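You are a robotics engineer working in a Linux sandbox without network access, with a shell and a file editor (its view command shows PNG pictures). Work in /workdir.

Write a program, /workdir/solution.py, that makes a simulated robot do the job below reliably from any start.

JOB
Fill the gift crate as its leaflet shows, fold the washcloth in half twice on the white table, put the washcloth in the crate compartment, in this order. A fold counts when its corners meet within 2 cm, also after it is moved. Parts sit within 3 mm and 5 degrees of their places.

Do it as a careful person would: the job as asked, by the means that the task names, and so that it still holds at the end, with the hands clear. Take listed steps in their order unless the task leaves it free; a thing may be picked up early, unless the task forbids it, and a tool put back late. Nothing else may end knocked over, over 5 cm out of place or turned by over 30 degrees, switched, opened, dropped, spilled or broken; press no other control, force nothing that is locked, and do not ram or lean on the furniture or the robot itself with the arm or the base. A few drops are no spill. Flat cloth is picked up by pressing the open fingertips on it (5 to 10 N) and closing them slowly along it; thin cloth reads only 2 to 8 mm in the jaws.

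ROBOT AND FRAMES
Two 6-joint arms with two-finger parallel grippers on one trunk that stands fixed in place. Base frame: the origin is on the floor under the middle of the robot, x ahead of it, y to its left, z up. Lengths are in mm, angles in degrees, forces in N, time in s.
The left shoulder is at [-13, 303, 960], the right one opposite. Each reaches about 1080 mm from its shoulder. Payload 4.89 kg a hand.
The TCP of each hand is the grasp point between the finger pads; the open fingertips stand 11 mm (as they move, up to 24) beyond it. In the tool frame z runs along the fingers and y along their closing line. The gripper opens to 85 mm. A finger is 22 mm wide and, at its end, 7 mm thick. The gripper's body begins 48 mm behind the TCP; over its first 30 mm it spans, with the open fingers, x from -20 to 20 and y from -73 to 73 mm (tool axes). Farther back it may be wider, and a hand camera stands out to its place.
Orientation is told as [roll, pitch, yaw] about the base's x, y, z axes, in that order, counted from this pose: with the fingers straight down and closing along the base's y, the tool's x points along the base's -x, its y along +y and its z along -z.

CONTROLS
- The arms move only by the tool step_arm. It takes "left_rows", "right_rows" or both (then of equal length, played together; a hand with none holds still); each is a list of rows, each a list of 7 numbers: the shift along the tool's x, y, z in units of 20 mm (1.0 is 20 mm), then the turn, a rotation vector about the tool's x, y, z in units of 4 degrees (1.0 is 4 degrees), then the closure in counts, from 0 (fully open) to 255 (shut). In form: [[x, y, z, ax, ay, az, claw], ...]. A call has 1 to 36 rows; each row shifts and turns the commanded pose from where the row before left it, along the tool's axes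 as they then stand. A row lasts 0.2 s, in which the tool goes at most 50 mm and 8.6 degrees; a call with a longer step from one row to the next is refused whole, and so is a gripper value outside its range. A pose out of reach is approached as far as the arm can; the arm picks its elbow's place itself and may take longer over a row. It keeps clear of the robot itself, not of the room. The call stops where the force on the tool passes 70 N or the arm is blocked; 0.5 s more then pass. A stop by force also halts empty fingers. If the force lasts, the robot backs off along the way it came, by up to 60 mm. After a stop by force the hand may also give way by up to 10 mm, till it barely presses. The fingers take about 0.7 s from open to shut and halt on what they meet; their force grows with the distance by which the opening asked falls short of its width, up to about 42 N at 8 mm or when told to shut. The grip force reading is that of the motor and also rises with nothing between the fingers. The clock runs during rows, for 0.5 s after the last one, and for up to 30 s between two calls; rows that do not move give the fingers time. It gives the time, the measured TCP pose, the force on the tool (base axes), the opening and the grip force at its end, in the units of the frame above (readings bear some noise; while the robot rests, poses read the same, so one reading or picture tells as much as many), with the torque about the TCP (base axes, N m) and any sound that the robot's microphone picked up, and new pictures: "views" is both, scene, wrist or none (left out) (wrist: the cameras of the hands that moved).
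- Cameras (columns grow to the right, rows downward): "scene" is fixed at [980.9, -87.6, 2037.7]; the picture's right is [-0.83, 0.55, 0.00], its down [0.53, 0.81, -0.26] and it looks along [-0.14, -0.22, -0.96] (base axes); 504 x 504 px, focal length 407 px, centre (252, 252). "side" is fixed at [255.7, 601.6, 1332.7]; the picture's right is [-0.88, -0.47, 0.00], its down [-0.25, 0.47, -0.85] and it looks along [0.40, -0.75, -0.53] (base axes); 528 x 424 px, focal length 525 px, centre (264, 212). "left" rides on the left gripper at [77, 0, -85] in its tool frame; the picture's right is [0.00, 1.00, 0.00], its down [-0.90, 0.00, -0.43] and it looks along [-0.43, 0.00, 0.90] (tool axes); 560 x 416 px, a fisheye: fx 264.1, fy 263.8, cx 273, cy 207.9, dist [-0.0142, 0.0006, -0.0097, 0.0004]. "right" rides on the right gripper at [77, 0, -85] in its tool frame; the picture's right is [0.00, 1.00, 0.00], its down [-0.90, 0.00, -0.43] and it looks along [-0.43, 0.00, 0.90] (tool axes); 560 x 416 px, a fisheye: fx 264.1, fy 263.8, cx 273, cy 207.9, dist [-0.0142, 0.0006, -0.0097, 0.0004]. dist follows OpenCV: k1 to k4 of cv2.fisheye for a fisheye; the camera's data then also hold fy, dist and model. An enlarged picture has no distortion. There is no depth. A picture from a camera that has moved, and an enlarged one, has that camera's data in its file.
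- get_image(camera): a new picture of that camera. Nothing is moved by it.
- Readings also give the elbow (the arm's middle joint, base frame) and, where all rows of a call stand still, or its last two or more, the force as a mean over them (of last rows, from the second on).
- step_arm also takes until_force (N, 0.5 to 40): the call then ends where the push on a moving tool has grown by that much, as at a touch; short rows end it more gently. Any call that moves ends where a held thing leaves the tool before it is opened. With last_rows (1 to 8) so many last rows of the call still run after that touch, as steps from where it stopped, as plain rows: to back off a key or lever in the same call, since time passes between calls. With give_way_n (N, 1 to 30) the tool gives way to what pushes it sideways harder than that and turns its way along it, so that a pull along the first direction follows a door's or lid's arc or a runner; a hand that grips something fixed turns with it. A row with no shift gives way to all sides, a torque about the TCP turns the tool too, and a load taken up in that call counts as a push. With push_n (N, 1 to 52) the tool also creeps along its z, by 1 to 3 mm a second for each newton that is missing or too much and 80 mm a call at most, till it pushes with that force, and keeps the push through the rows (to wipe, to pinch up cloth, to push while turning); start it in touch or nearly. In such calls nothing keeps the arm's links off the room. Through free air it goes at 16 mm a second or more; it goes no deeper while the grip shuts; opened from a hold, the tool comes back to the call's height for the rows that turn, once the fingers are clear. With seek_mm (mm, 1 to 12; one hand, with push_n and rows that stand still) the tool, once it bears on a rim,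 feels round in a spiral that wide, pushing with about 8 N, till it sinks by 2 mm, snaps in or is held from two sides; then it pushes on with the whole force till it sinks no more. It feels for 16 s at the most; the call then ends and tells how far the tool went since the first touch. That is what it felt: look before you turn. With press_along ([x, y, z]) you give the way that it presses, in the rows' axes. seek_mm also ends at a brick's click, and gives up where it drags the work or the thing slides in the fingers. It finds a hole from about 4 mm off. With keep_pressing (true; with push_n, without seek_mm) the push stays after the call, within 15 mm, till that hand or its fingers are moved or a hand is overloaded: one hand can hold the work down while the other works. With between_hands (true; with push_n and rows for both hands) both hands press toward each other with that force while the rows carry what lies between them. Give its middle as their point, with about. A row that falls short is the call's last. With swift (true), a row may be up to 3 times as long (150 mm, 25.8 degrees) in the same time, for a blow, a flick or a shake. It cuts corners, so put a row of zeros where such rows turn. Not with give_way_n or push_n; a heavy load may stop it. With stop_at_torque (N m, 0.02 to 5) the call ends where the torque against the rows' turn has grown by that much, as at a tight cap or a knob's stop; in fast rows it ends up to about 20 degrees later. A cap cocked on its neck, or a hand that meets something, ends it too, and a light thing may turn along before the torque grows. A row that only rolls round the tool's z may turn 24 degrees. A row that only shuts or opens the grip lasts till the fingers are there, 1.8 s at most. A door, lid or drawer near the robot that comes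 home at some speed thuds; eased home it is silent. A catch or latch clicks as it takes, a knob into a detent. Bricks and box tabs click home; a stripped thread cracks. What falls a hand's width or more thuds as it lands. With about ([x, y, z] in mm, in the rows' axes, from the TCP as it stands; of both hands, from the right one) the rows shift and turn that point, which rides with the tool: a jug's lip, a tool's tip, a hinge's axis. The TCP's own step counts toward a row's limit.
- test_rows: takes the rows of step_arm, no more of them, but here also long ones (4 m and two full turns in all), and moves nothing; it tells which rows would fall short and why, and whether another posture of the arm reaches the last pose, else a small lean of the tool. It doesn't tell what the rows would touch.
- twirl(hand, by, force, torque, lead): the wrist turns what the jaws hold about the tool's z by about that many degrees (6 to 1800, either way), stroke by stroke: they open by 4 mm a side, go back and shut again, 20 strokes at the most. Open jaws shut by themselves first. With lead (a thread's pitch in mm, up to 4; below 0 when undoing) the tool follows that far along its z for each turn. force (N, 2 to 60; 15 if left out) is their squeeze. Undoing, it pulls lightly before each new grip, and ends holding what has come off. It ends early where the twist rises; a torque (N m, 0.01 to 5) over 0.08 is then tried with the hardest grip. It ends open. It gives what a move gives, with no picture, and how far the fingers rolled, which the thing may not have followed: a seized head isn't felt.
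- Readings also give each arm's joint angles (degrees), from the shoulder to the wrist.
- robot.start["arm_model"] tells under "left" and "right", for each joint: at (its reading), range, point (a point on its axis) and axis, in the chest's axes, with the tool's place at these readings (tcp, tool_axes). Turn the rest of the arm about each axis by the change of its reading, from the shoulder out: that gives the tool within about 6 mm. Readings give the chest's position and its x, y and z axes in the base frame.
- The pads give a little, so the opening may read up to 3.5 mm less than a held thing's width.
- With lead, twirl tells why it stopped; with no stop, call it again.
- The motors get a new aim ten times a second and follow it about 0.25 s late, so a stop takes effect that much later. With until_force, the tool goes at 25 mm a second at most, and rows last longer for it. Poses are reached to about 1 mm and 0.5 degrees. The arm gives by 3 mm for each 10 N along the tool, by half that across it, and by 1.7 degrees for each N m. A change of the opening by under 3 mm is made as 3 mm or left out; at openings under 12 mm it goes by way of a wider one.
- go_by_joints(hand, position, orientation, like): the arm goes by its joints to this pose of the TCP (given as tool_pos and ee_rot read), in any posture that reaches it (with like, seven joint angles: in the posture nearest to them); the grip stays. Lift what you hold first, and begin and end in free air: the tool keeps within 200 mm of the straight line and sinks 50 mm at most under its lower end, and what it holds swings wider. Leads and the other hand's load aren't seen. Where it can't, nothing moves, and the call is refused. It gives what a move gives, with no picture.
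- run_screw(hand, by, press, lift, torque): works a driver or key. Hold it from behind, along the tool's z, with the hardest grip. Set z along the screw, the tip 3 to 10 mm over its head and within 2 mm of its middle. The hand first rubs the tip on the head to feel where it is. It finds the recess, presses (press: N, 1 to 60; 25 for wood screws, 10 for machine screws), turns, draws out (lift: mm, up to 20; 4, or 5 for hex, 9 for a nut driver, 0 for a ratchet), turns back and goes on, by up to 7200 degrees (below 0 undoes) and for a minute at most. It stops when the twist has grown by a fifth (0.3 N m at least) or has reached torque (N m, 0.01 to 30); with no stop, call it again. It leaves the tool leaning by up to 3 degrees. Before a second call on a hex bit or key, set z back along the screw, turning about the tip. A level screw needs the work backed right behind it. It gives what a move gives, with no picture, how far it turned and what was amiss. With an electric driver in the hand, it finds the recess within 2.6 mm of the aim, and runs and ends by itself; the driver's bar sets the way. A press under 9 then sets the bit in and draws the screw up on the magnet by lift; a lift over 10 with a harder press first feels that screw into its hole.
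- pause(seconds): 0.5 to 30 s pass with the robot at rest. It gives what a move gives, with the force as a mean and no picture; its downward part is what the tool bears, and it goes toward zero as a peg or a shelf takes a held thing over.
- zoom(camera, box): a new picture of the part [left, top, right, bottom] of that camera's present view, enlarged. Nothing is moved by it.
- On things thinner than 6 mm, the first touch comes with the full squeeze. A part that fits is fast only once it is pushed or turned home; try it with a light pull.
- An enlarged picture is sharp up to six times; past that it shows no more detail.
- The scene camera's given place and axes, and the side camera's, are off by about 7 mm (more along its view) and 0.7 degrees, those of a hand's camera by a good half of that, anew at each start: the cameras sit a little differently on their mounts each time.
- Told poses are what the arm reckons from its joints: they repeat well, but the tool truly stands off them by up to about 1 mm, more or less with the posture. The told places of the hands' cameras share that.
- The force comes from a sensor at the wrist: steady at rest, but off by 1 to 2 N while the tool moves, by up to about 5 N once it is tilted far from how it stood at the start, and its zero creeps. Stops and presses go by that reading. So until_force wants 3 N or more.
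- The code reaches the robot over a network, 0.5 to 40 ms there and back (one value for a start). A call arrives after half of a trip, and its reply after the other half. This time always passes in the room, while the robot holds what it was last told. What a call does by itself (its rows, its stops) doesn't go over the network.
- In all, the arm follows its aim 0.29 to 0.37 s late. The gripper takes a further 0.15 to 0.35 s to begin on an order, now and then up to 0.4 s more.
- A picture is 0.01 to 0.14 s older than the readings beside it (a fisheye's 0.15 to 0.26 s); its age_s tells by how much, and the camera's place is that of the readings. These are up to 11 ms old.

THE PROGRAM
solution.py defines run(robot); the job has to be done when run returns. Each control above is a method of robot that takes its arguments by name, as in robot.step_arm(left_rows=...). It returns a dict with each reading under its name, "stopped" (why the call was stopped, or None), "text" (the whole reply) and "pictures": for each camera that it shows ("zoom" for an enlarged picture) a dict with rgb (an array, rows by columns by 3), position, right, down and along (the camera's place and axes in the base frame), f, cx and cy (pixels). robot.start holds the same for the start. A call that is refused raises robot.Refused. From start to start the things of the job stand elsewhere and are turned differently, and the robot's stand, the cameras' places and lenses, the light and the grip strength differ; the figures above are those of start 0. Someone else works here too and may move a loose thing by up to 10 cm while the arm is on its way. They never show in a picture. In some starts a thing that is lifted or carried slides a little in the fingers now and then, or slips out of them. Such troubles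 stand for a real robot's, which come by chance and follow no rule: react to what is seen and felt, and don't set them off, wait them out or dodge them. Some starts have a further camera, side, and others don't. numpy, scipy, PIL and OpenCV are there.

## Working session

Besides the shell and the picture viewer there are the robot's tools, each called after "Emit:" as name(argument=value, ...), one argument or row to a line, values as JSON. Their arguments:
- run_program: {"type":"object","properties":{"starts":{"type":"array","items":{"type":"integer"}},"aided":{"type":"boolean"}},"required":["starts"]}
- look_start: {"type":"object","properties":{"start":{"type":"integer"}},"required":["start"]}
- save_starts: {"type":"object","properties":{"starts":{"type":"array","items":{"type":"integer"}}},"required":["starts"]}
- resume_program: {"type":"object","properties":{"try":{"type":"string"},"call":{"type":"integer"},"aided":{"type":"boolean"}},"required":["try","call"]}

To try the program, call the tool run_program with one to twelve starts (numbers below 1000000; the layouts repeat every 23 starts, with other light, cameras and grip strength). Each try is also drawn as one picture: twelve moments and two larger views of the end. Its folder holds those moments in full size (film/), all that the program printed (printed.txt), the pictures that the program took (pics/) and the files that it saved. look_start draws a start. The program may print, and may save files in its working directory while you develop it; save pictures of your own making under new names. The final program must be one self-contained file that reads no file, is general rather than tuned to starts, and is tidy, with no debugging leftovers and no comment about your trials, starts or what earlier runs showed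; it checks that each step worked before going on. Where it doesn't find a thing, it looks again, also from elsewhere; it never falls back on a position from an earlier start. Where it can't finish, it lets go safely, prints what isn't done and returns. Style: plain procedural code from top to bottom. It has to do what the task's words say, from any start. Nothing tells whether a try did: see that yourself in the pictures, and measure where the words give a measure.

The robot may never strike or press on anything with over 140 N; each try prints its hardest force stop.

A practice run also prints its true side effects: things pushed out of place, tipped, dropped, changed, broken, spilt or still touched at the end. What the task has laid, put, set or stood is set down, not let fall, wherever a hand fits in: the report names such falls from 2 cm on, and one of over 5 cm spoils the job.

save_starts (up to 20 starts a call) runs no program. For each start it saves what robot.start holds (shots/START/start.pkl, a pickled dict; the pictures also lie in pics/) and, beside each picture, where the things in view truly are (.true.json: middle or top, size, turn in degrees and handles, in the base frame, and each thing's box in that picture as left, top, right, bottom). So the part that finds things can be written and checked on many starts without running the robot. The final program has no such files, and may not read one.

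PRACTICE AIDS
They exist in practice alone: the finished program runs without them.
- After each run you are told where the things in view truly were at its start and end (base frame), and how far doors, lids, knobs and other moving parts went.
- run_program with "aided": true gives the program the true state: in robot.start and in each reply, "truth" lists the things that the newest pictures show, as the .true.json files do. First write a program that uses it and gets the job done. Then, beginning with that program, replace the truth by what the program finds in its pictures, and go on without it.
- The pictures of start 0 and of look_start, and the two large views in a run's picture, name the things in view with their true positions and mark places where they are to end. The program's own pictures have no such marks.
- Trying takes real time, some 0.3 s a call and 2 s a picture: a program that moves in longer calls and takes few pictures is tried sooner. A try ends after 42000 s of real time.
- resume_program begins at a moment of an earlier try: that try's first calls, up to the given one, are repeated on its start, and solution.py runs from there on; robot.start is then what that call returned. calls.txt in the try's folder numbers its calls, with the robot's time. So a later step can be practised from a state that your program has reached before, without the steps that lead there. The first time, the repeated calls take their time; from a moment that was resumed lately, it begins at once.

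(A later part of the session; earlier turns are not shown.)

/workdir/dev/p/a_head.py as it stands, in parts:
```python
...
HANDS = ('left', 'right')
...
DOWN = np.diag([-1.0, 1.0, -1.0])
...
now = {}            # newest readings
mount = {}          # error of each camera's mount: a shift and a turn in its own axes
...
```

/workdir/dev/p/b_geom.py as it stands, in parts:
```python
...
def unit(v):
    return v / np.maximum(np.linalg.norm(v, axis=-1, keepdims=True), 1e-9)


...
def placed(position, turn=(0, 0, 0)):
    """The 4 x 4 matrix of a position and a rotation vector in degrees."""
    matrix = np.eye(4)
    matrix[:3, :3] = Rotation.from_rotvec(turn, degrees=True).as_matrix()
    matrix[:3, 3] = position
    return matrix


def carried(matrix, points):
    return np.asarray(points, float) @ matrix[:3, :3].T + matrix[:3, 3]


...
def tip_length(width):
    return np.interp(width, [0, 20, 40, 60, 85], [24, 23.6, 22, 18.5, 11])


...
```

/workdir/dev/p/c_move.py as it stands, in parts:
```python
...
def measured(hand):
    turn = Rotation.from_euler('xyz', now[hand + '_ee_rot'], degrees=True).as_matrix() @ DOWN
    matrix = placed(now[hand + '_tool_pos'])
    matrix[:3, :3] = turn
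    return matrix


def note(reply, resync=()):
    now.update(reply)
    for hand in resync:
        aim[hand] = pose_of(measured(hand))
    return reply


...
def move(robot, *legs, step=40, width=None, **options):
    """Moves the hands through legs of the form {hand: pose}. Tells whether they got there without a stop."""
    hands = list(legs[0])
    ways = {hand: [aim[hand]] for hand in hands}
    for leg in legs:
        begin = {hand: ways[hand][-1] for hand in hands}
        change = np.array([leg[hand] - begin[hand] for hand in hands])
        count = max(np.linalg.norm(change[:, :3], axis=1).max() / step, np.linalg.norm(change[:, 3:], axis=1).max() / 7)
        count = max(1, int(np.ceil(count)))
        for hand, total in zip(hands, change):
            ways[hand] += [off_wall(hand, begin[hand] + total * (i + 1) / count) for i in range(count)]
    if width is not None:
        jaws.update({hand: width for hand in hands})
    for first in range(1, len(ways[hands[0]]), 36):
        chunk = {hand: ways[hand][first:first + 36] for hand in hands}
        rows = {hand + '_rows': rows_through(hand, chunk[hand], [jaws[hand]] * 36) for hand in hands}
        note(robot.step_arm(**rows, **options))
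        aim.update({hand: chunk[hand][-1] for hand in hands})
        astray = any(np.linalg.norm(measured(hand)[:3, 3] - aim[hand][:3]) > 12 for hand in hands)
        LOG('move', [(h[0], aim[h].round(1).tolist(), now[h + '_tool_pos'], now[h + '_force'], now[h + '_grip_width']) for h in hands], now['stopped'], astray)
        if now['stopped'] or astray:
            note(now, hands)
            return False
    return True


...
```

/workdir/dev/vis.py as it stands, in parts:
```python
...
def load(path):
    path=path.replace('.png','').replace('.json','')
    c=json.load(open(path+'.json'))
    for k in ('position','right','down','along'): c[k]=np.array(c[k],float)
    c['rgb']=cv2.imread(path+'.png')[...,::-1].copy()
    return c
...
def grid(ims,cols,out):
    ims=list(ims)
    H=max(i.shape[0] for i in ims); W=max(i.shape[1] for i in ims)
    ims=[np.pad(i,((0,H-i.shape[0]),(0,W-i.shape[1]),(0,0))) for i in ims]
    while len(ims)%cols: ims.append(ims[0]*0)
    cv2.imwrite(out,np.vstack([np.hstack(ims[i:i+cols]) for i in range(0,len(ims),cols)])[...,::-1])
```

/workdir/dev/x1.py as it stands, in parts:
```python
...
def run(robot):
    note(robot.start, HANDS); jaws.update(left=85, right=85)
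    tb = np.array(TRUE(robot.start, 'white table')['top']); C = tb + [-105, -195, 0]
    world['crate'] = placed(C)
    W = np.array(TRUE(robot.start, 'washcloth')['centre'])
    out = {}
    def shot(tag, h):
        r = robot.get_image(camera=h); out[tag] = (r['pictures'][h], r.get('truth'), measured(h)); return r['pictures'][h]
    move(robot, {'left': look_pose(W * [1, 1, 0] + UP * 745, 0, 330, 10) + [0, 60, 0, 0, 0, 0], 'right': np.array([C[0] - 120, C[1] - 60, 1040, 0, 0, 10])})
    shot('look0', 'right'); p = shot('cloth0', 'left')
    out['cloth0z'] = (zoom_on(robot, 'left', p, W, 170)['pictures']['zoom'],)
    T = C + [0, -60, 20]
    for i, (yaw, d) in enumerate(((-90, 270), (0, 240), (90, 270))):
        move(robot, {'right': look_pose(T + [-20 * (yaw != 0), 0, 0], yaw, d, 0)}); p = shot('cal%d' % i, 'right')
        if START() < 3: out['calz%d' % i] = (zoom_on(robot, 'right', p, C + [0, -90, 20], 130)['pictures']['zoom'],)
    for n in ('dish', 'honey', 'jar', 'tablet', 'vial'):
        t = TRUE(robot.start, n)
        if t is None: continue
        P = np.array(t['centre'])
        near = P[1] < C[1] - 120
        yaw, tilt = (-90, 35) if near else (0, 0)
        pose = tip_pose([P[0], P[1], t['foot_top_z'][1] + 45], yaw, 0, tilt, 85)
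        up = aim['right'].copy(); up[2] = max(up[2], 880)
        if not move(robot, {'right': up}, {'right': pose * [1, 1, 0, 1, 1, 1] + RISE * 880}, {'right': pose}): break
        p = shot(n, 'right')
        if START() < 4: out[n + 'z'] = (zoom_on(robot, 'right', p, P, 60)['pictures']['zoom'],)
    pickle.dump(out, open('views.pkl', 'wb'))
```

View /tmp/a.png

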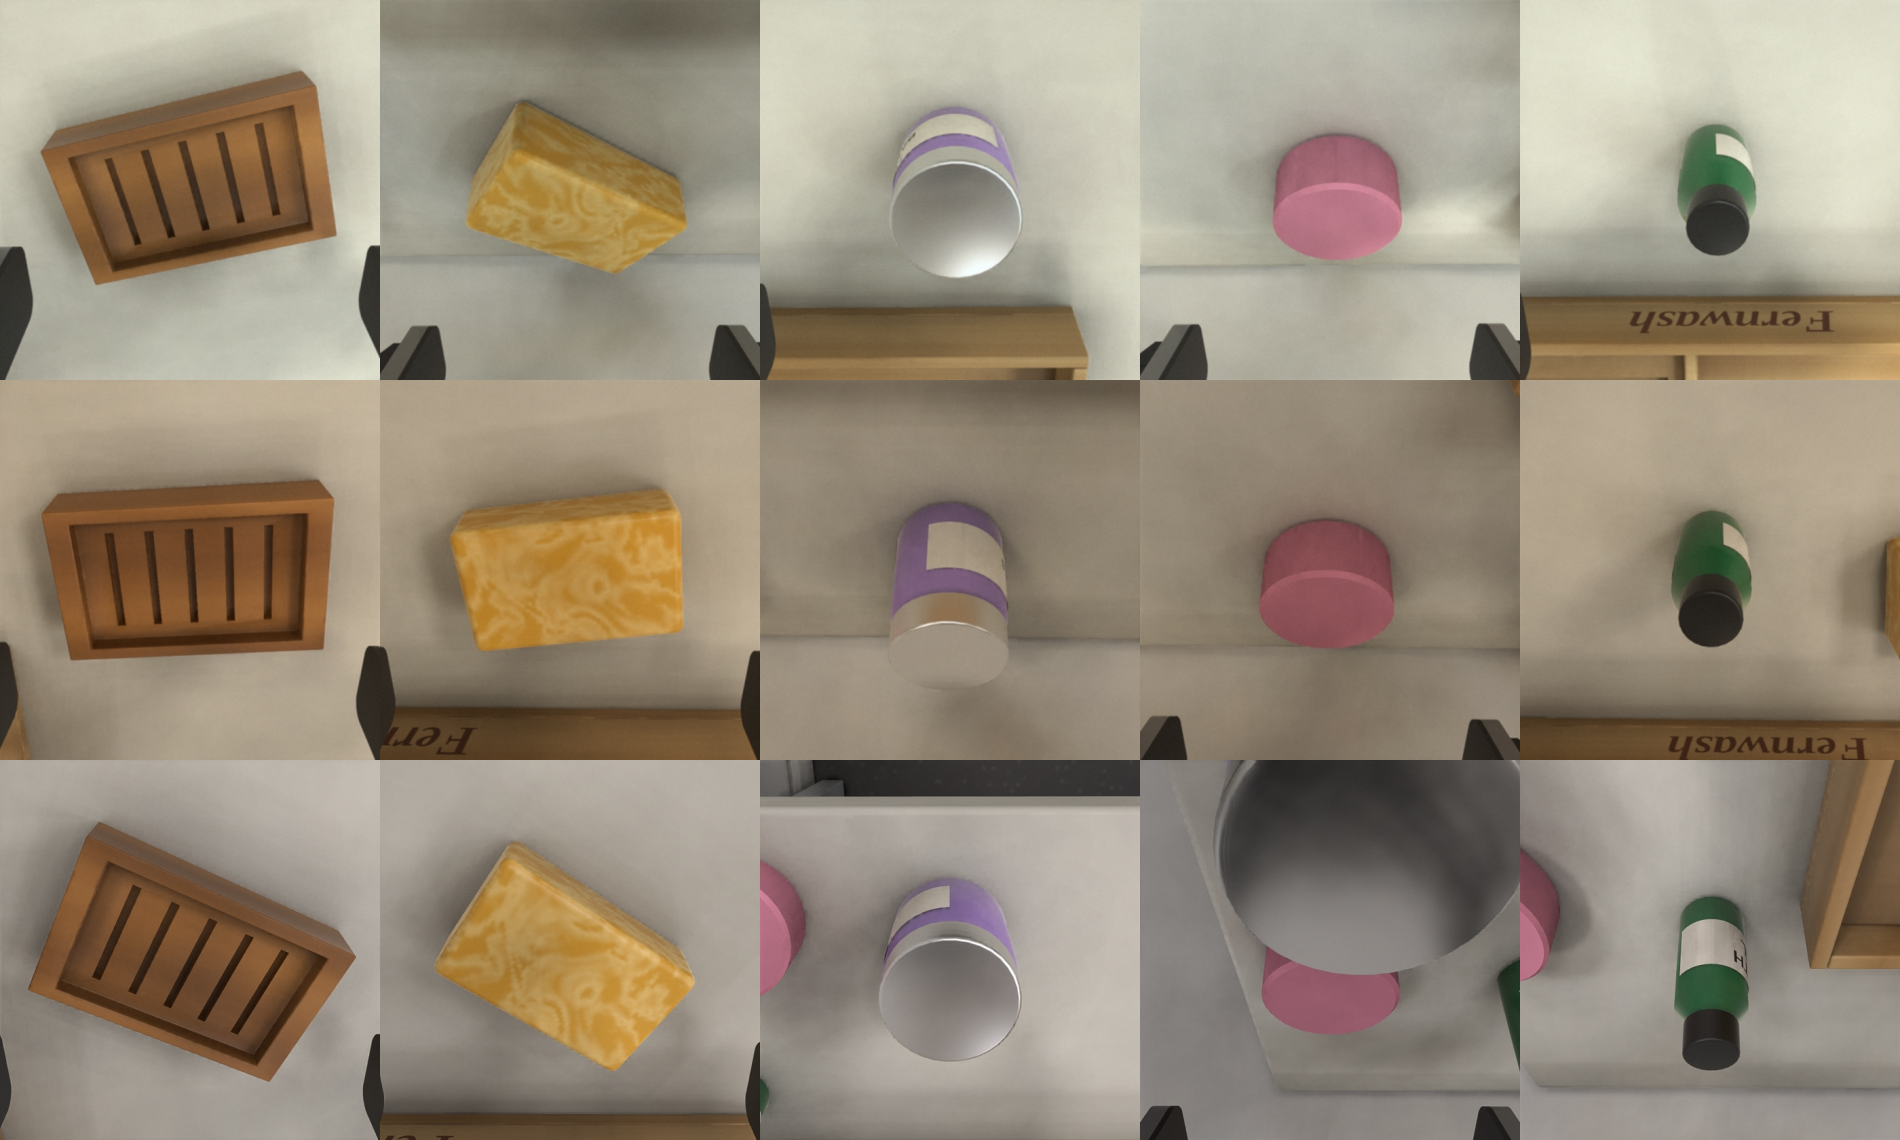

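View /tmp/b.png

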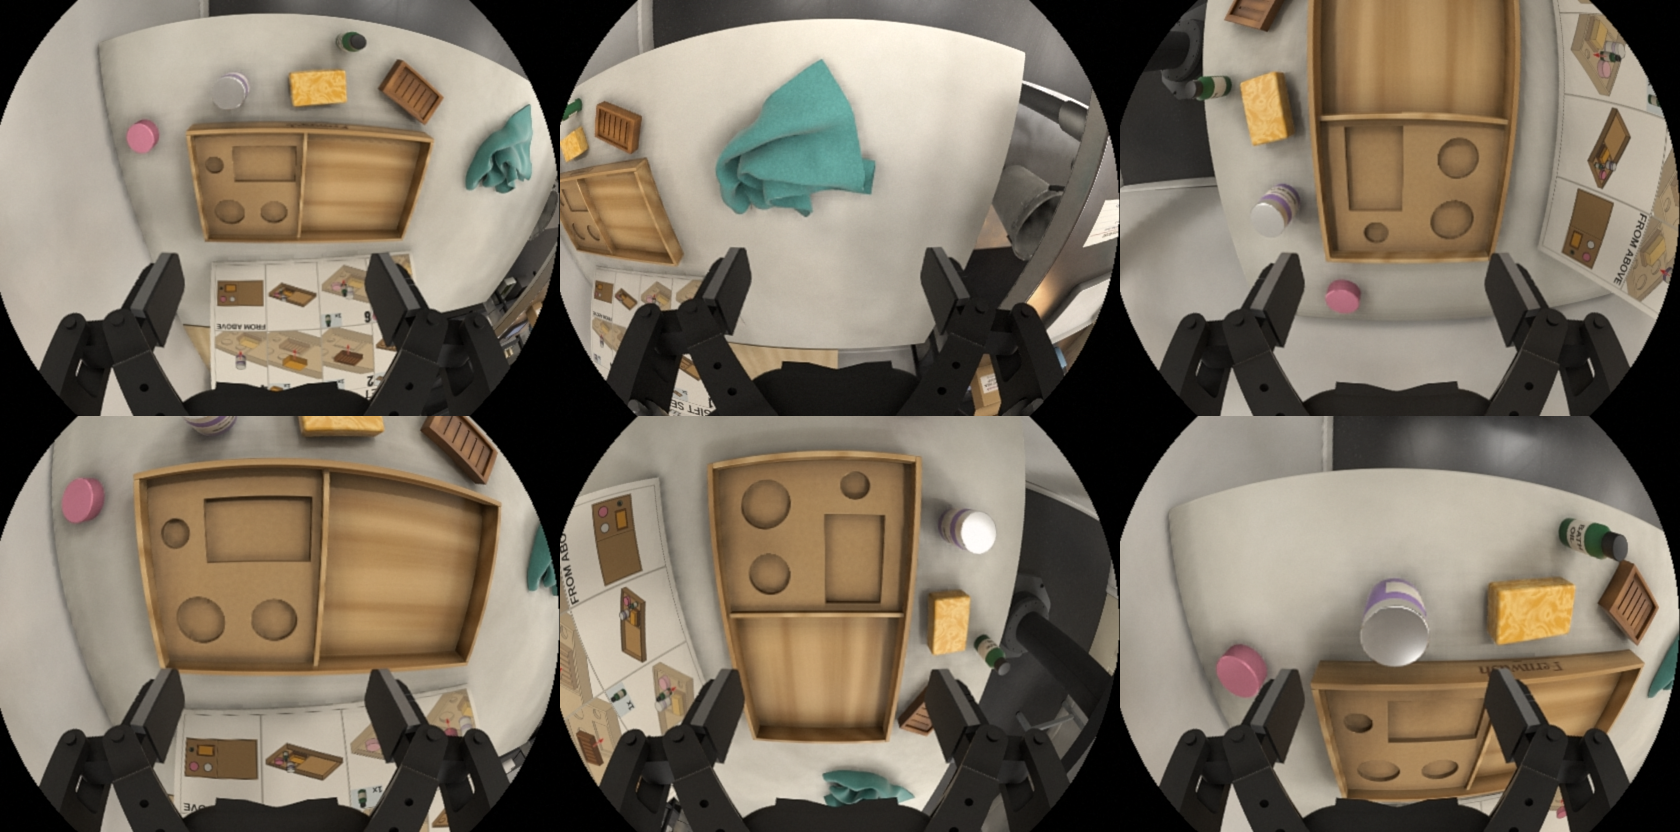

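```bash
cd /workdir/dev; cat > p/d_see.py <<'E'

# ---------------------------------------------------------------- pictures

def view_of(picture, name):
    """A picture with its camera's told pose and, for a hand's camera, the state of that hand."""
    view = dict(picture, name=name, told=placed(picture['position']))
    view['told'][:3, :3] = np.transpose([picture['right'], picture['down'], picture['along']])
    if name in HANDS:
        view.update(tool=measured(name), width=now[name + '_grip_width'])
    root = np.sqrt(cv2.GaussianBlur(picture['rgb'].astype(np.float32), (0, 0), 0.6) / np.percentile(picture['rgb'], 90))
    view['tones'] = np.dstack([root.mean(2), 2 * (root[..., 0] - root[..., 1]), 2 * (root[..., 2] - root[..., 1])]).astype(np.float32)
    return view


def look(robot, name):
    return view_of(note(robot.get_image(camera=name))['pictures'][name], name)


def eye(view, error=None):
    error = mount.get(view['name'], np.zeros(6)) if error is None else error
    return view['told'] @ placed(error[:3], error[3:])


def project(view, points, error=None):
    x, y, z = np.moveaxis(carried(np.linalg.inv(eye(view, error)), points), -1, 0)
    if 'dist' in view:
        radius = np.hypot(x, y) + 1e-9
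        angle = np.minimum(np.arctan2(radius, z), 1.4)
        scale = angle * np.polyval([*view['dist'][::-1], 1], angle ** 2) / radius
    else:
        scale = 1 / np.maximum(z, 1)
    return np.stack([view['cx'] + view['f'] * x * scale, view['cy'] + view.get('fy', view['f']) * y * scale], -1)


def sample(image, pixels):
    flat = pixels.reshape(-1, pixels.shape[-2], 2).astype(np.float32)
    values = cv2.remap(image, flat[..., 0], flat[..., 1], cv2.INTER_LINEAR)
    return values.reshape(pixels.shape[:-1] + image.shape[2:])


def in_sight(view, points):
    """Which points lie inside the picture and not behind the camera's own gripper."""
    pixels = project(view, points)
    height, width = view['rgb'].shape[:2]
    seen = (np.abs(pixels - [width / 2, height / 2]) < [width / 2 - 5, height / 2 - 5]).all(-1)
    if 'dist' in view:
        seen &= np.linalg.norm(pixels - [view['cx'], view['cy']], axis=-1) < view['f']
    if 'tool' in view:
        to_tool = np.linalg.inv(view['tool'])
        origin = carried(to_tool, eye(view)[:3, 3])
        rays = carried(to_tool, points) - origin
        for plane in (12, -12):
            share = (plane - origin[0]) / np.minimum(rays[..., 0], -1e-6)
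            y, z = origin[1] + share * rays[..., 1], origin[2] + share * rays[..., 2]
            finger = (np.abs(y) > view['width'] / 2 - 1) & (z < tip_length(view['width']) + 2)
            finger &= np.abs(y) < view['width'] / 2 + 14 + 0.9 * (tip_length(view['width']) - z)
            seen &= ~((share < 1.02) & (finger | (z < -36)))
    return seen


# ---------------------------------------------------------------- shapes, as edge points with a direction each

def line(a, b, pitch):
    a, b = np.array(a, float), np.array(b, float)
    count = max(2, int(np.linalg.norm(b - a) / pitch))
    points = a + (b - a) * ((np.arange(count) + 0.5) / count)[:, None]
    return np.hstack([points, np.tile(unit(b - a), (count, 1))])


def oblong(x0, x1, y0, y1, z, pitch):
    corners = [(x0, y0, z), (x1, y0, z), (x1, y1, z), (x0, y1, z)]
    return np.vstack([line(corners[i - 1], corners[i], pitch) for i in range(4)])


def ring(x, y, z, radius, pitch):
    count = int(2 * np.pi * radius / pitch)
    angle = 2 * np.pi * np.arange(count) / count
    cos, sin = np.cos(angle), np.sin(angle)
    return np.column_stack([x + radius * cos, y + radius * sin, z + 0 * cos, -sin, cos, 0 * cos])

E
cat > off.py <<'E'
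import sys, pickle, json, glob, os
sys.path.insert(0,'/workdir/dev')
from vis import grid
_src=''.join(open('/workdir/dev/p/'+f).read() for f in sorted(os.listdir('/workdir/dev/p')) if f[1]=='_')
open('/tmp/_all.py','w').write(_src)
exec(compile(_src,'/tmp/_all.py','exec'))
np.set_printoptions(suppress=True, precision=2, linewidth=220)
def LOG(*a): pass
def truths(k):
    T={}
    for f in glob.glob(f'/workdir/shots/{k%23}/pics/*.true.json'):
        for t in json.load(open(f))['things']: T[t['name']]=t
    return T
def views9(k):
    V=pickle.load(open(f'/workdir/runs/009_start{k}/views.pkl','rb')); out={}
    for n,v in V.items():
        h='left' if n.startswith('cloth') else 'right'
        base=V[n.replace('z','')]
        now[h+'_tool_pos']=base[2][:3,3]; now[h+'_ee_rot']=Rotation.from_matrix(base[2][:3,:3]@DOWN).as_euler('xyz',degrees=True); now[h+'_grip_width']=85.3
        out[n]=view_of(v[0],h); out[n]['truth']=base[1]
    return out
def draw(view, pts, col=(255,0,0), s=2, im=None):
    im=cv2.resize(view['rgb'],None,fx=s,fy=s,interpolation=cv2.INTER_CUBIC) if im is None else im
    for u in project(view,pts): cv2.circle(im,(int((u[0]+.5)*s),int((u[1]+.5)*s)),1,col,-1)
    return im
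E
cat > /tmp/t.py <<'E'
exec(open('/workdir/dev/off.py').read())
V=views9(1); C=np.array([875,-467,740.])
ims=[]
for n in ('calz0','calz1','calz2'):
  for z in (18,):
    g=np.arange(110,-110,-0.36); X,Y=np.meshgrid(C[0]+g,C[1]-85+g,indexing='ij')
    im=sample(V[n]['rgb'],project(V[n],np.stack([X,Y,X*0+740+z],-1)))
    for t in range(-100,101,20):
        p=int((110-t)/0.36); cv2.line(im,(0,p),(12,p),(255,0,0)); cv2.putText(im,str(t),(14,p+4),0,.4,(255,0,0)); cv2.line(im,(p,0),(p,12),(255,0,0)); cv2.putText(im,str(t-85),(p-14,26),0,.35,(255,0,0))
    ims.append(im)
grid(ims,3,'/tmp/a.png')
E
python3 /tmp/t.py
```

```text
(no output)
```

View /tmp/a.png

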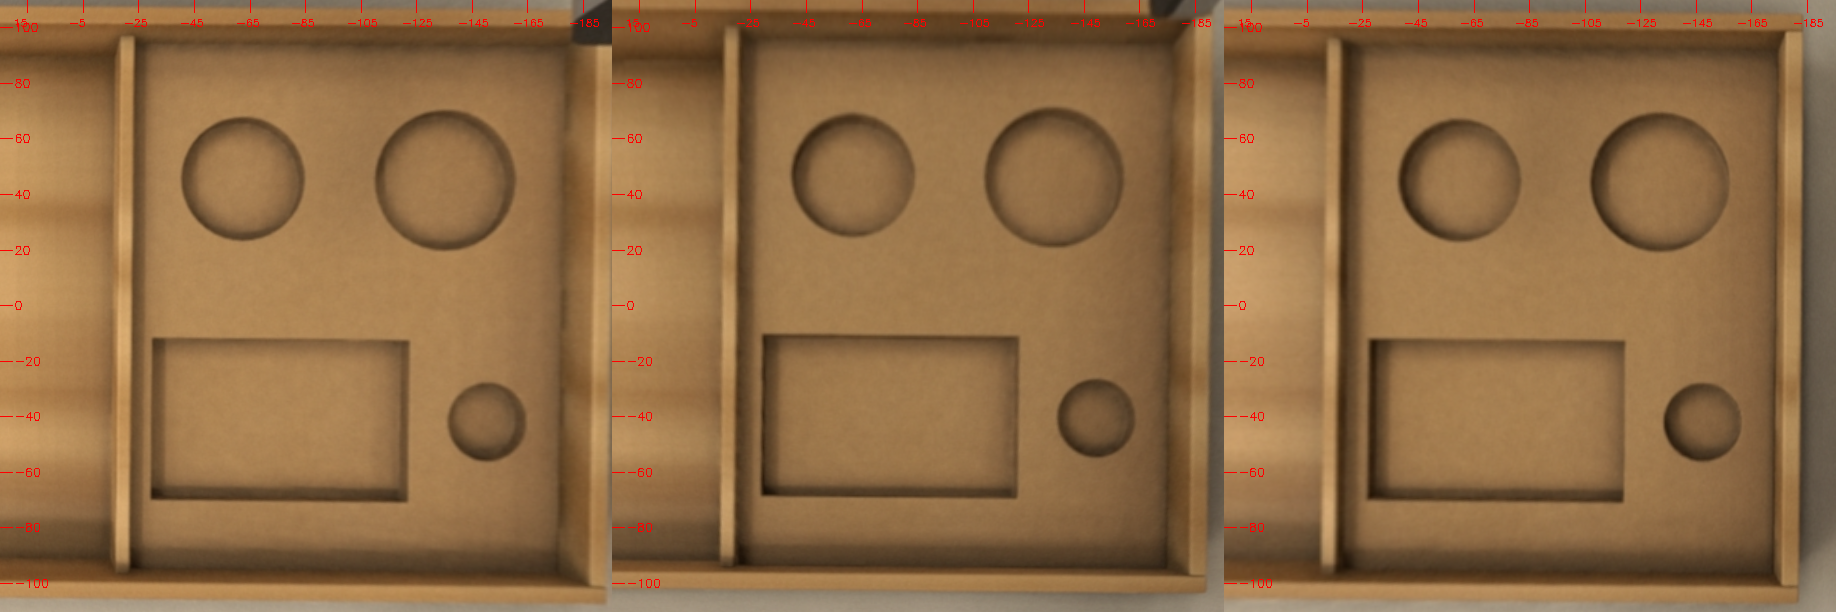

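```bash
cd /workdir/dev; cat > p/e_fit.py <<'E'

# ---------------------------------------------------------------- fitting shapes to pictures

def normals_of(view, edges):
    pixels = project(view, edges[..., :3])
    along = unit(project(view, edges[..., :3] + 0.5 * edges[..., 3:]) - pixels)
    return pixels, along[..., ::-1] * [1, -1]


def nearest_edges(view, edges, reach):
    """Looks across each edge point for the picture's own edge: its normal, where it lies on that, and its weight."""
    pixels, normals = normals_of(view, edges)
    offsets = np.arange(-reach - 1, reach + 1.01, 0.5)
    across = pixels[:, None] + offsets[:, None] * normals[:, None]
    profile = sum(sample(view['tones'], across + side * normals[:, None, ::-1] * [1, -1]) for side in (-1, 0, 1)) / 3
    slope = np.linalg.norm(profile[:, 2:] - profile[:, :-2], axis=2)
    peaks = (slope[:, 1:-1] >= slope[:, :-2]) & (slope[:, 1:-1] >= slope[:, 2:])
    best = np.argmax(peaks * slope[:, 1:-1] * np.exp(-(offsets[2:-2] / reach) ** 2), axis=1) + 1
    rows = np.arange(len(best))
    before, top, after = slope[rows, best - 1], slope[rows, best], slope[rows, best + 1]
    offset = offsets[1:-1][best] + 0.25 * (after - before) / np.maximum(2 * top - before - after, 1e-6)
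    weight = np.clip((top - 0.006) / 0.025, 0, 1) * peaks.any(1)
    return normals, np.einsum('ij,ij->i', normals, pixels) + np.clip(offset, -reach, reach), weight


def moved_edges(pose, edges):
    return np.hstack([carried(pose, edges[:, :3]), edges[:, 3:] @ pose[:3, :3].T])

E
cat > /tmp/t.py <<'E'
exec(open('/workdir/dev/off.py').read())
from scipy.optimize import least_squares
names='W L wall H dy0 dy1 dH iz jx jy jr tx ty tr vx vy vr dx dy dw dl'.split()
D0=np.array([100,180,6,34,-20.5,-15.5,30,18,45,-62,22,45,-134,25,-42,-148,14,-41,-76,29,46.])
def model(D):
    d=dict(zip(names,D)); W,L,w,H=D[:4]
    def ln(a,b,n): 
        a,b=np.array(a,float),np.array(b,float); p=a+(b-a)*((np.arange(n)+.5)/n)[:,None]; return np.hstack([p,np.tile(unit(b-a),(n,1))])
    def ob(x0,x1,y0,y1,z,n):
        c=[(x0,y0,z),(x1,y0,z),(x1,y1,z),(x0,y1,z)]; return np.vstack([ln(c[i-1],c[i],n) for i in range(4)])
    def rg(x,y,z,r,n):
        a=2*np.pi*np.arange(n)/n; c,s=np.cos(a),np.sin(a); return np.column_stack([x+r*c,y+r*s,z+0*c,-s,c,0*c])
    return np.vstack([ob(-W,W,-L,L,H,30),ob(-W+w,W-w,-L+w,L-w,H,30),ln((-90,d['dy0'],d['dH']),(90,d['dy0'],d['dH']),25),ln((-90,d['dy1'],d['dH']),(90,d['dy1'],d['dH']),25),
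      rg(d['jx'],d['jy'],d['iz'],d['jr'],30),rg(d['tx'],d['ty'],d['iz'],d['tr'],30),rg(d['vx'],d['vy'],d['iz'],d['vr'],20),ob(d['dx']-d['dw'],d['dx']+d['dw'],d['dy']-d['dl'],d['dy']+d['dl'],d['iz'],15)])
res=[]
for k in range(12):
    V=views9(k); C=np.array(truths(k)['white table']['top'])+[-105,-195,0]
    vs=[V[n] for n in ('cal0','cal1','cal2','look0')]
    x=np.r_[np.zeros(9),D0]
    for it,reach in enumerate((8,8,5,3,2,2,2,2)):
        mount['right']=x[:6]; P=placed(C+[x[6],x[7],0],(0,0,x[8])); E=moved_edges(P,model(x[9:]))
        M=[]
        for v in vs:
            ok=in_sight(v,E[:,:3])
            if it<3: ok[:290]=False
            M.append((v,ok,*nearest_edges(v,E[ok],reach)))
        def f(y):
            E=carried(placed(C+[y[6],y[7],0],(0,0,y[8])),model(y[9:])[:,:3])
            pri=np.r_[[.2]*3,[2]*3,[.05]*3,[30,30],[.3 if it>3 else 30]*1,[30],[.3 if it>3 else 30]*(len(D0)-4)]
            return np.concatenate([w*(np.einsum('ij,ij->i',n,project(v,E[ok],y[:6]))-t) for v,ok,n,t,w in M]+[(y-np.r_[np.zeros(9),D0])*pri*.3])
        r=least_squares(f,x,loss='cauchy',f_scale=max(.3,reach/6)); x=r.x
    print(k,x[:9],np.median(np.abs(r.fun)).round(2)); res.append(x[9:])
res=np.array(res)
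for n,m,s in zip(names,res.mean(0),res.std(0)): print(n,'%.2f(%.2f)'%(m,s),end='  ')
grid([draw(v,E[in_sight(v,E[:,:3]),:3],s=1.6) for v in vs],2,'/tmp/a.png')
E
python3 /tmp/t.py
```

```text
0 [-3.14  3.52 -3.53 -0.33  0.51 -0.63  0.36 -0.14  1.02] 0.17
1 [  1.74  10.16 -21.42   0.33  -0.51   0.94   1.18   0.21  -1.57] 0.17
2 [ 0.37 -2.44  6.96  0.3   0.06 -0.36  0.05 -0.86  0.23] 0.13
3 [-0.52 -5.78 -1.89 -0.07 -0.05 -0.34  0.94  0.56  0.43] 0.19
4 [-4.16  8.51 -9.03  0.08 -0.    0.35 -1.02  0.33 -0.22] 0.17
5 [ -2.57   8.64 -14.56  -0.07   0.36   0.52   2.56  -1.28  -0.43] 0.25
6 [-2.15  2.21 -3.08  0.27  0.03 -0.88  0.21  2.22  0.8 ] 0.16
7 [-3.12  4.65 -0.77 -0.42  0.14 -0.54 -0.72  0.57  0.35] 0.14
8 [ -0.32  14.53 -20.39  -0.16  -0.38   0.43   2.8   -0.51   0.2 ] 0.28
9 [-2.92  2.91 -2.99 -0.05  0.01 -0.52 -0.3   0.47  0.43] 0.17
10 [ 0.39  2.45 -0.89  0.26  0.24 -0.09 -0.49  0.54  0.26] 0.19
11 [-4.09  3.47 -0.04 -0.34  0.41 -0.36 -1.25  0.12  0.61] 0.18
W 100.50(0.71)  L 180.36(0.79)  wall 5.57(0.75)  H 37.06(6.18)  dy0 -19.19(1.15)  dy1 -14.96(0.67)  dH 29.76(6.58)  iz 25.52(9.11)  jx 45.92(0.55)  jy -60.22(0.37)  jr 22.11(0.14)  tx 45.88(0.66)  ty -132.56(0.68)  tr 25.14(0.17)  vx -40.56(0.89)  vy -148.67(0.79)  vr 14.00(0.10)  dx -40.51(0.86)  dy -74.24(0.45)  dw 29.34(0.21)  dl 46.33(0.32)  
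```

```bash
cd /workdir/dev; python3 - <<'E'
s=open('/tmp/t.py').read()
s=s.replace("r=least_squares(f,x,loss='cauchy',f_scale=max(.3,reach/6)); x=r.x","""n=len(x)
        for _ in range(4):
            r0=f(x); J=np.array([(f(x+1e-3*e)-r0)/1e-3 for e in np.eye(n)]).T
            w=1/np.sqrt(1+(r0/max(.3,reach/6))**2); w[-n:]=1
            x=x-np.linalg.lstsq(J*w[:,None],r0*w,rcond=None)[0]
        class r: fun=r0""")
s=s.replace("30,18,45,-62,22,45,-134,25,-42,-148,14,-41,-76,29,46.","30,18,46,-60,22,46,-132,25,-41,-148,14,-41,-74,29,46.").replace("[30,30],","[300,300],").replace("*1,[30],","*1,[300],")
open('/tmp/t.py','w').write(s)
E
python3 /tmp/t.py
```

```text
0 [-3.16  3.53 -3.55 -0.32  0.51 -0.61  0.38 -0.14  1.01] 0.17
1 [ 1.65  3.8   0.43  0.95 -0.48  0.84  1.   -0.76 -1.52] 0.31
2 [ 0.32 -1.99  5.5   0.24  0.06 -0.33  0.04 -0.82  0.2 ] 0.14
3 [-0.59 -4.99 -4.51 -0.17 -0.04 -0.31  0.93  0.65  0.41] 0.2
4 [-3.99  6.76 -1.96  0.38 -0.    0.16 -1.06  0.13 -0.09] 0.19
5 [-3.21  2.1   4.61  0.13  0.39  0.95  1.02 -1.77 -0.69] 0.28
6 [-2.09 -0.27  5.61  0.49  0.04 -0.95  0.07  1.8   0.87] 0.21
7 [-3.12  4.66 -0.77 -0.42  0.14 -0.53 -0.72  0.59  0.34] 0.14
8 [ 0.06  6.85  5.37  0.64 -0.54  0.61  1.27 -0.54 -0.21] 0.3
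9 [-3.21  1.37  3.    0.19  0.04 -0.41 -0.17  0.57  0.31] 0.19
10 [ 0.39  2.46 -0.9   0.26  0.24 -0.08 -0.49  0.54  0.26] 0.19
11 [-4.08  3.45 -0.03 -0.34  0.41 -0.36 -1.25  0.12  0.61] 0.18
W 100.00(0.00)  L 180.00(0.00)  wall 5.85(0.10)  H 34.00(0.00)  dy0 -19.65(0.19)  dy1 -14.72(0.25)  dH 25.33(0.76)  iz 19.66(1.10)  jx 45.87(0.32)  jy -60.12(0.21)  jr 21.95(0.13)  tx 45.86(0.29)  ty -131.97(0.25)  tr 24.96(0.12)  vx -39.98(0.15)  vy -148.07(0.27)  vr 13.92(0.07)  dx -39.97(0.11)  dy -74.06(0.22)  dw 29.17(0.13)  dl 46.09(0.16)  
```

View /tmp/a.png

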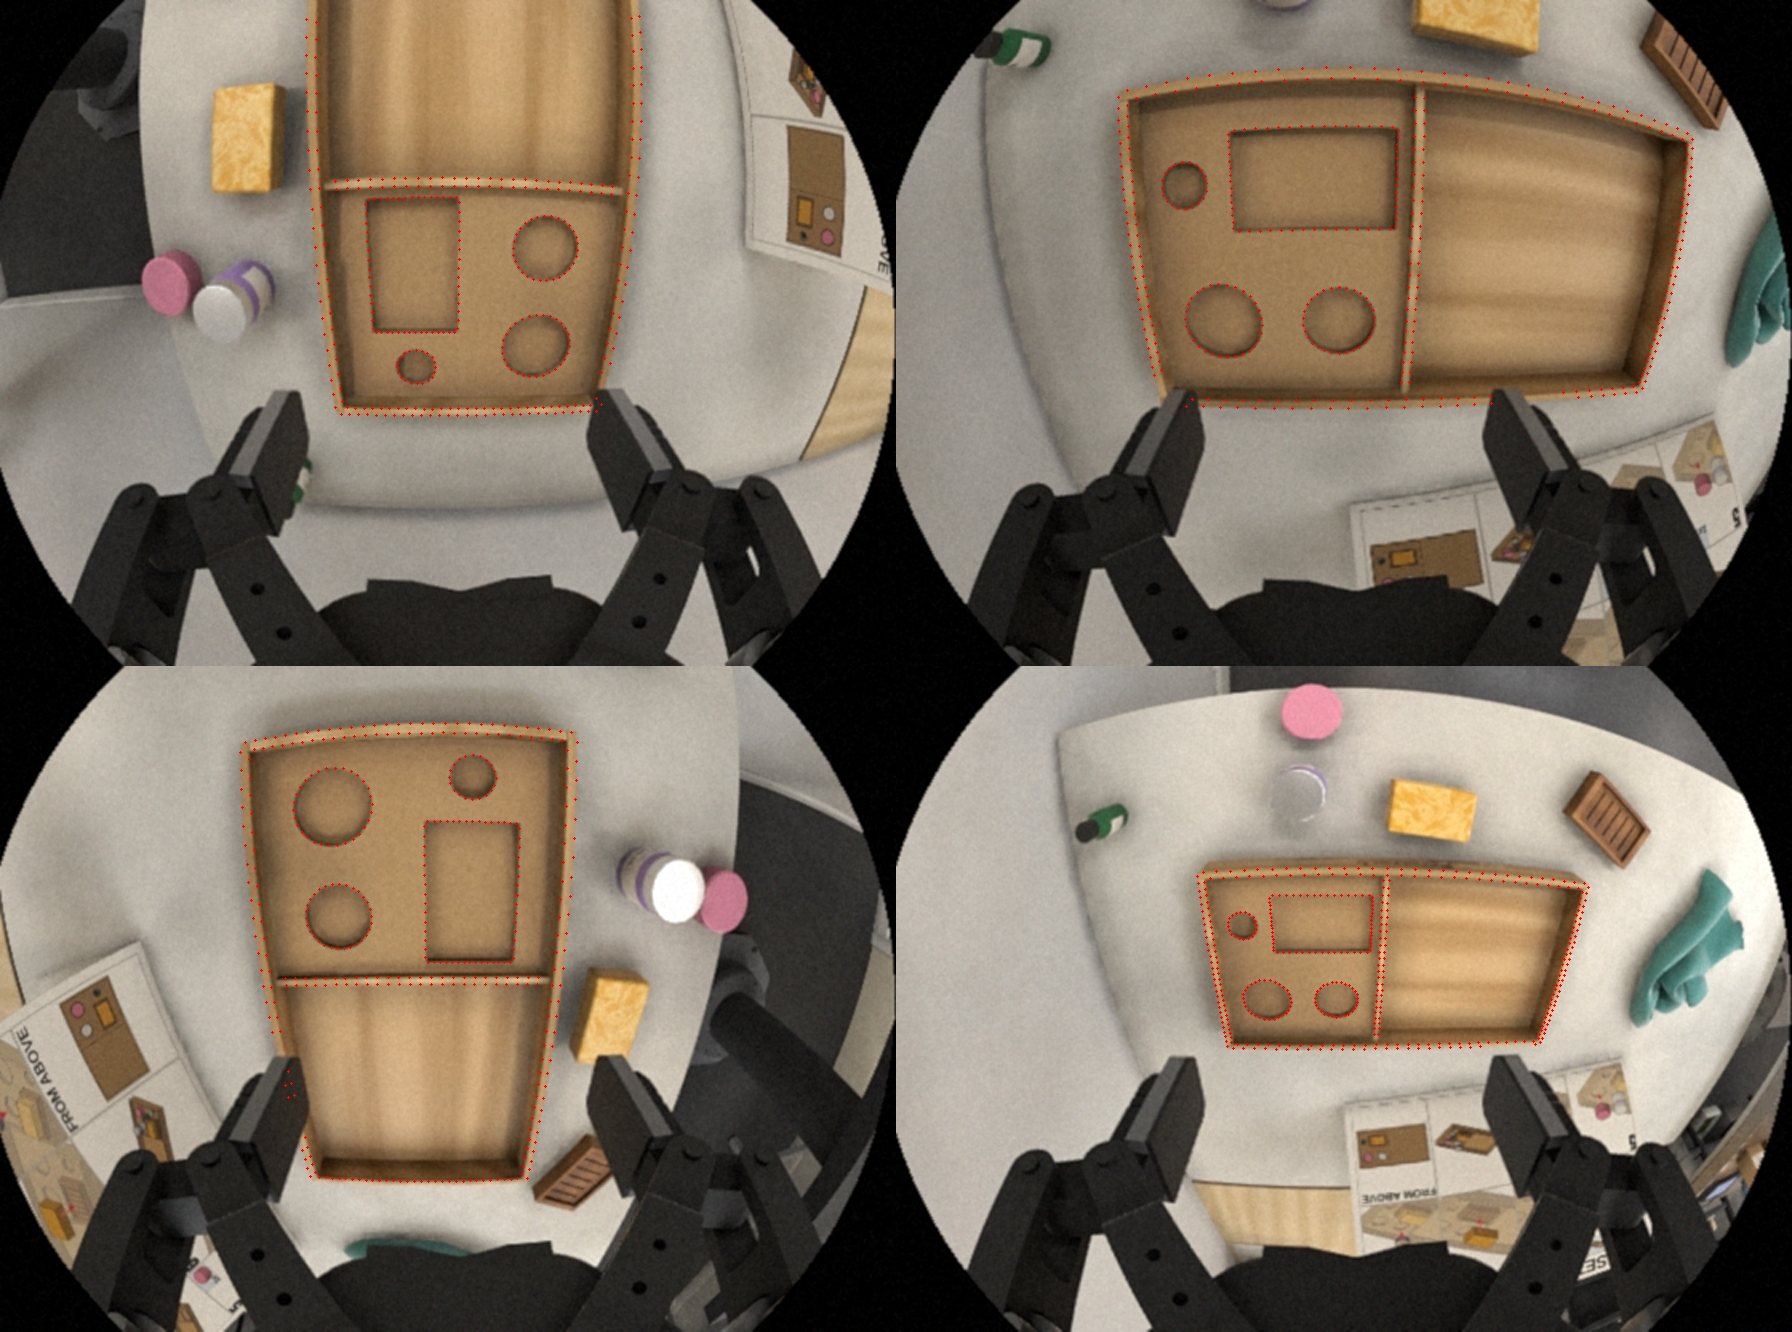

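```bash
cd /workdir/dev; cat > /tmp/t.py <<'E'
exec(open('/workdir/dev/off.py').read())
import matplotlib; matplotlib.use('Agg'); import matplotlib.pyplot as plt
E
python3 /tmp/t.py 2>&1 | tail -1; cat > /tmp/t.py <<'E'
exec(open('/workdir/dev/off.py').read())
from vis import load
can=np.full((900,1800,3),255,np.uint8)
cols={'dish':(150,70,20),'honey':(230,180,0),'jar':(120,60,200),'tablet':(255,100,170),'vial':(0,140,0),'washcloth':(0,190,190),'crate':(200,170,120),'table':(0,0,0)}
st={}
for k in range(12):
    V=views9(k); T=truths(k); C=np.array(T['white table']['top'])+[-105,-195,0]
    sc=view_of(load(f'/workdir/shots/{k}/pics/000_scene.png'),'scene')
    for v in [V['look0'],V['cal1'],V['jar'],V['cloth0'],sc]:
        X,Y=np.meshgrid(np.arange(-235,130,4.),np.arange(-300,680,4.)); G=np.stack([X,Y,X*0],-1)+C
        ok=in_sight(v,G); px=sample(v['rgb'].astype(np.float32),project(v,G))[ok]+4
        L=np.log(px); br=L[px[:,1]>np.percentile(px[:,1],40)]; wh=np.median(br,0)
        F=np.log(cv2.GaussianBlur(v['rgb'].astype(np.float32),(0,0),.8)+4)-wh
        F=np.dstack([F[...,0]-F[...,1],F[...,2]-F[...,1],F[...,1]])
        for n,c in cols.items():
            if n=='crate': P=np.random.uniform([-90,-170,10],[90,170,20],(40,3))+C
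            elif n=='table': P=G[ok][::97]; P=P[(P[:,0]>C[0]+105)|(P[:,1]>C[1]+620)|(np.abs(P[:,1]-C[1]+190)<8)]
            else:
                t=[t for m,t in T.items() if n in m][0]; P=np.array(t['centre'])+np.random.uniform(-1,1,(25,3))*([6,6,12] if n in('jar','vial') else [14,14,6] if n!='washcloth' else [40,40,0])-[0,0,10*(n=='jar')]
                if n=='dish' and k==1: continue
                if v is sc: continue
            P=P[in_sight(v,P)]
            if not len(P): continue
            f=sample(F,project(v,P)); st.setdefault(n,[]).append(f)
            for a,b,l in f:
                cv2.circle(can,(int(450+a*300),int(300-b*300)),2,c,-1); cv2.circle(can,(int(1350+a*300),int(300-l*300)),2,c,-1)
for t in np.arange(-1.5,1.6,.5):
    for o in (450,1350):
        cv2.line(can,(int(o+t*300),0),(int(o+t*300),900),(200,200,200)); cv2.putText(can,str(t),(int(o+t*300),890),0,.5,(0,0,0))
    cv2.line(can,(0,int(300-t*300)),(1800,int(300-t*300)),(200,200,200)); cv2.putText(can,str(t),(0,int(300-t*300)),0,.5,(0,0,0))
cv2.imwrite('/tmp/a.png',can[...,::-1])
for n,f in st.items(): f=np.vstack(f); print(n,np.percentile(f,[10,50,90],axis=0).T.round(2).tolist())
E
python3 /tmp/t.py
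```

```text
ModuleNotFoundError: No module named 'matplotlib'
dish [[0.24, 0.3, 0.37], [-0.48, -0.32, -0.2], [-0.97, -0.71, -0.49]]
honey [[0.09, 0.17, 0.21], [-0.62, -0.51, -0.39], [-0.23, -0.03, 0.08]]
jar [[-0.02, 0.01, 0.16], [0.0, 0.04, 0.39], [-0.57, -0.35, -0.09]]
tablet [[0.33, 0.39, 0.43], [0.18, 0.2, 0.23], [-0.53, -0.32, -0.22]]
vial [[-0.63, -0.16, 0.01], [-0.36, -0.13, 0.02], [-1.28, -0.92, -0.56]]
washcloth [[-0.54, -0.48, -0.33], [-0.0, 0.02, 0.04], [-0.72, -0.34, -0.17]]
crate [[0.1, 0.18, 0.22], [-0.36, -0.29, -0.23], [-0.69, -0.38, -0.15]]
table [[-0.03, -0.0, 0.21], [-0.36, -0.0, 0.02], [-0.69, -0.07, 0.09]]
```

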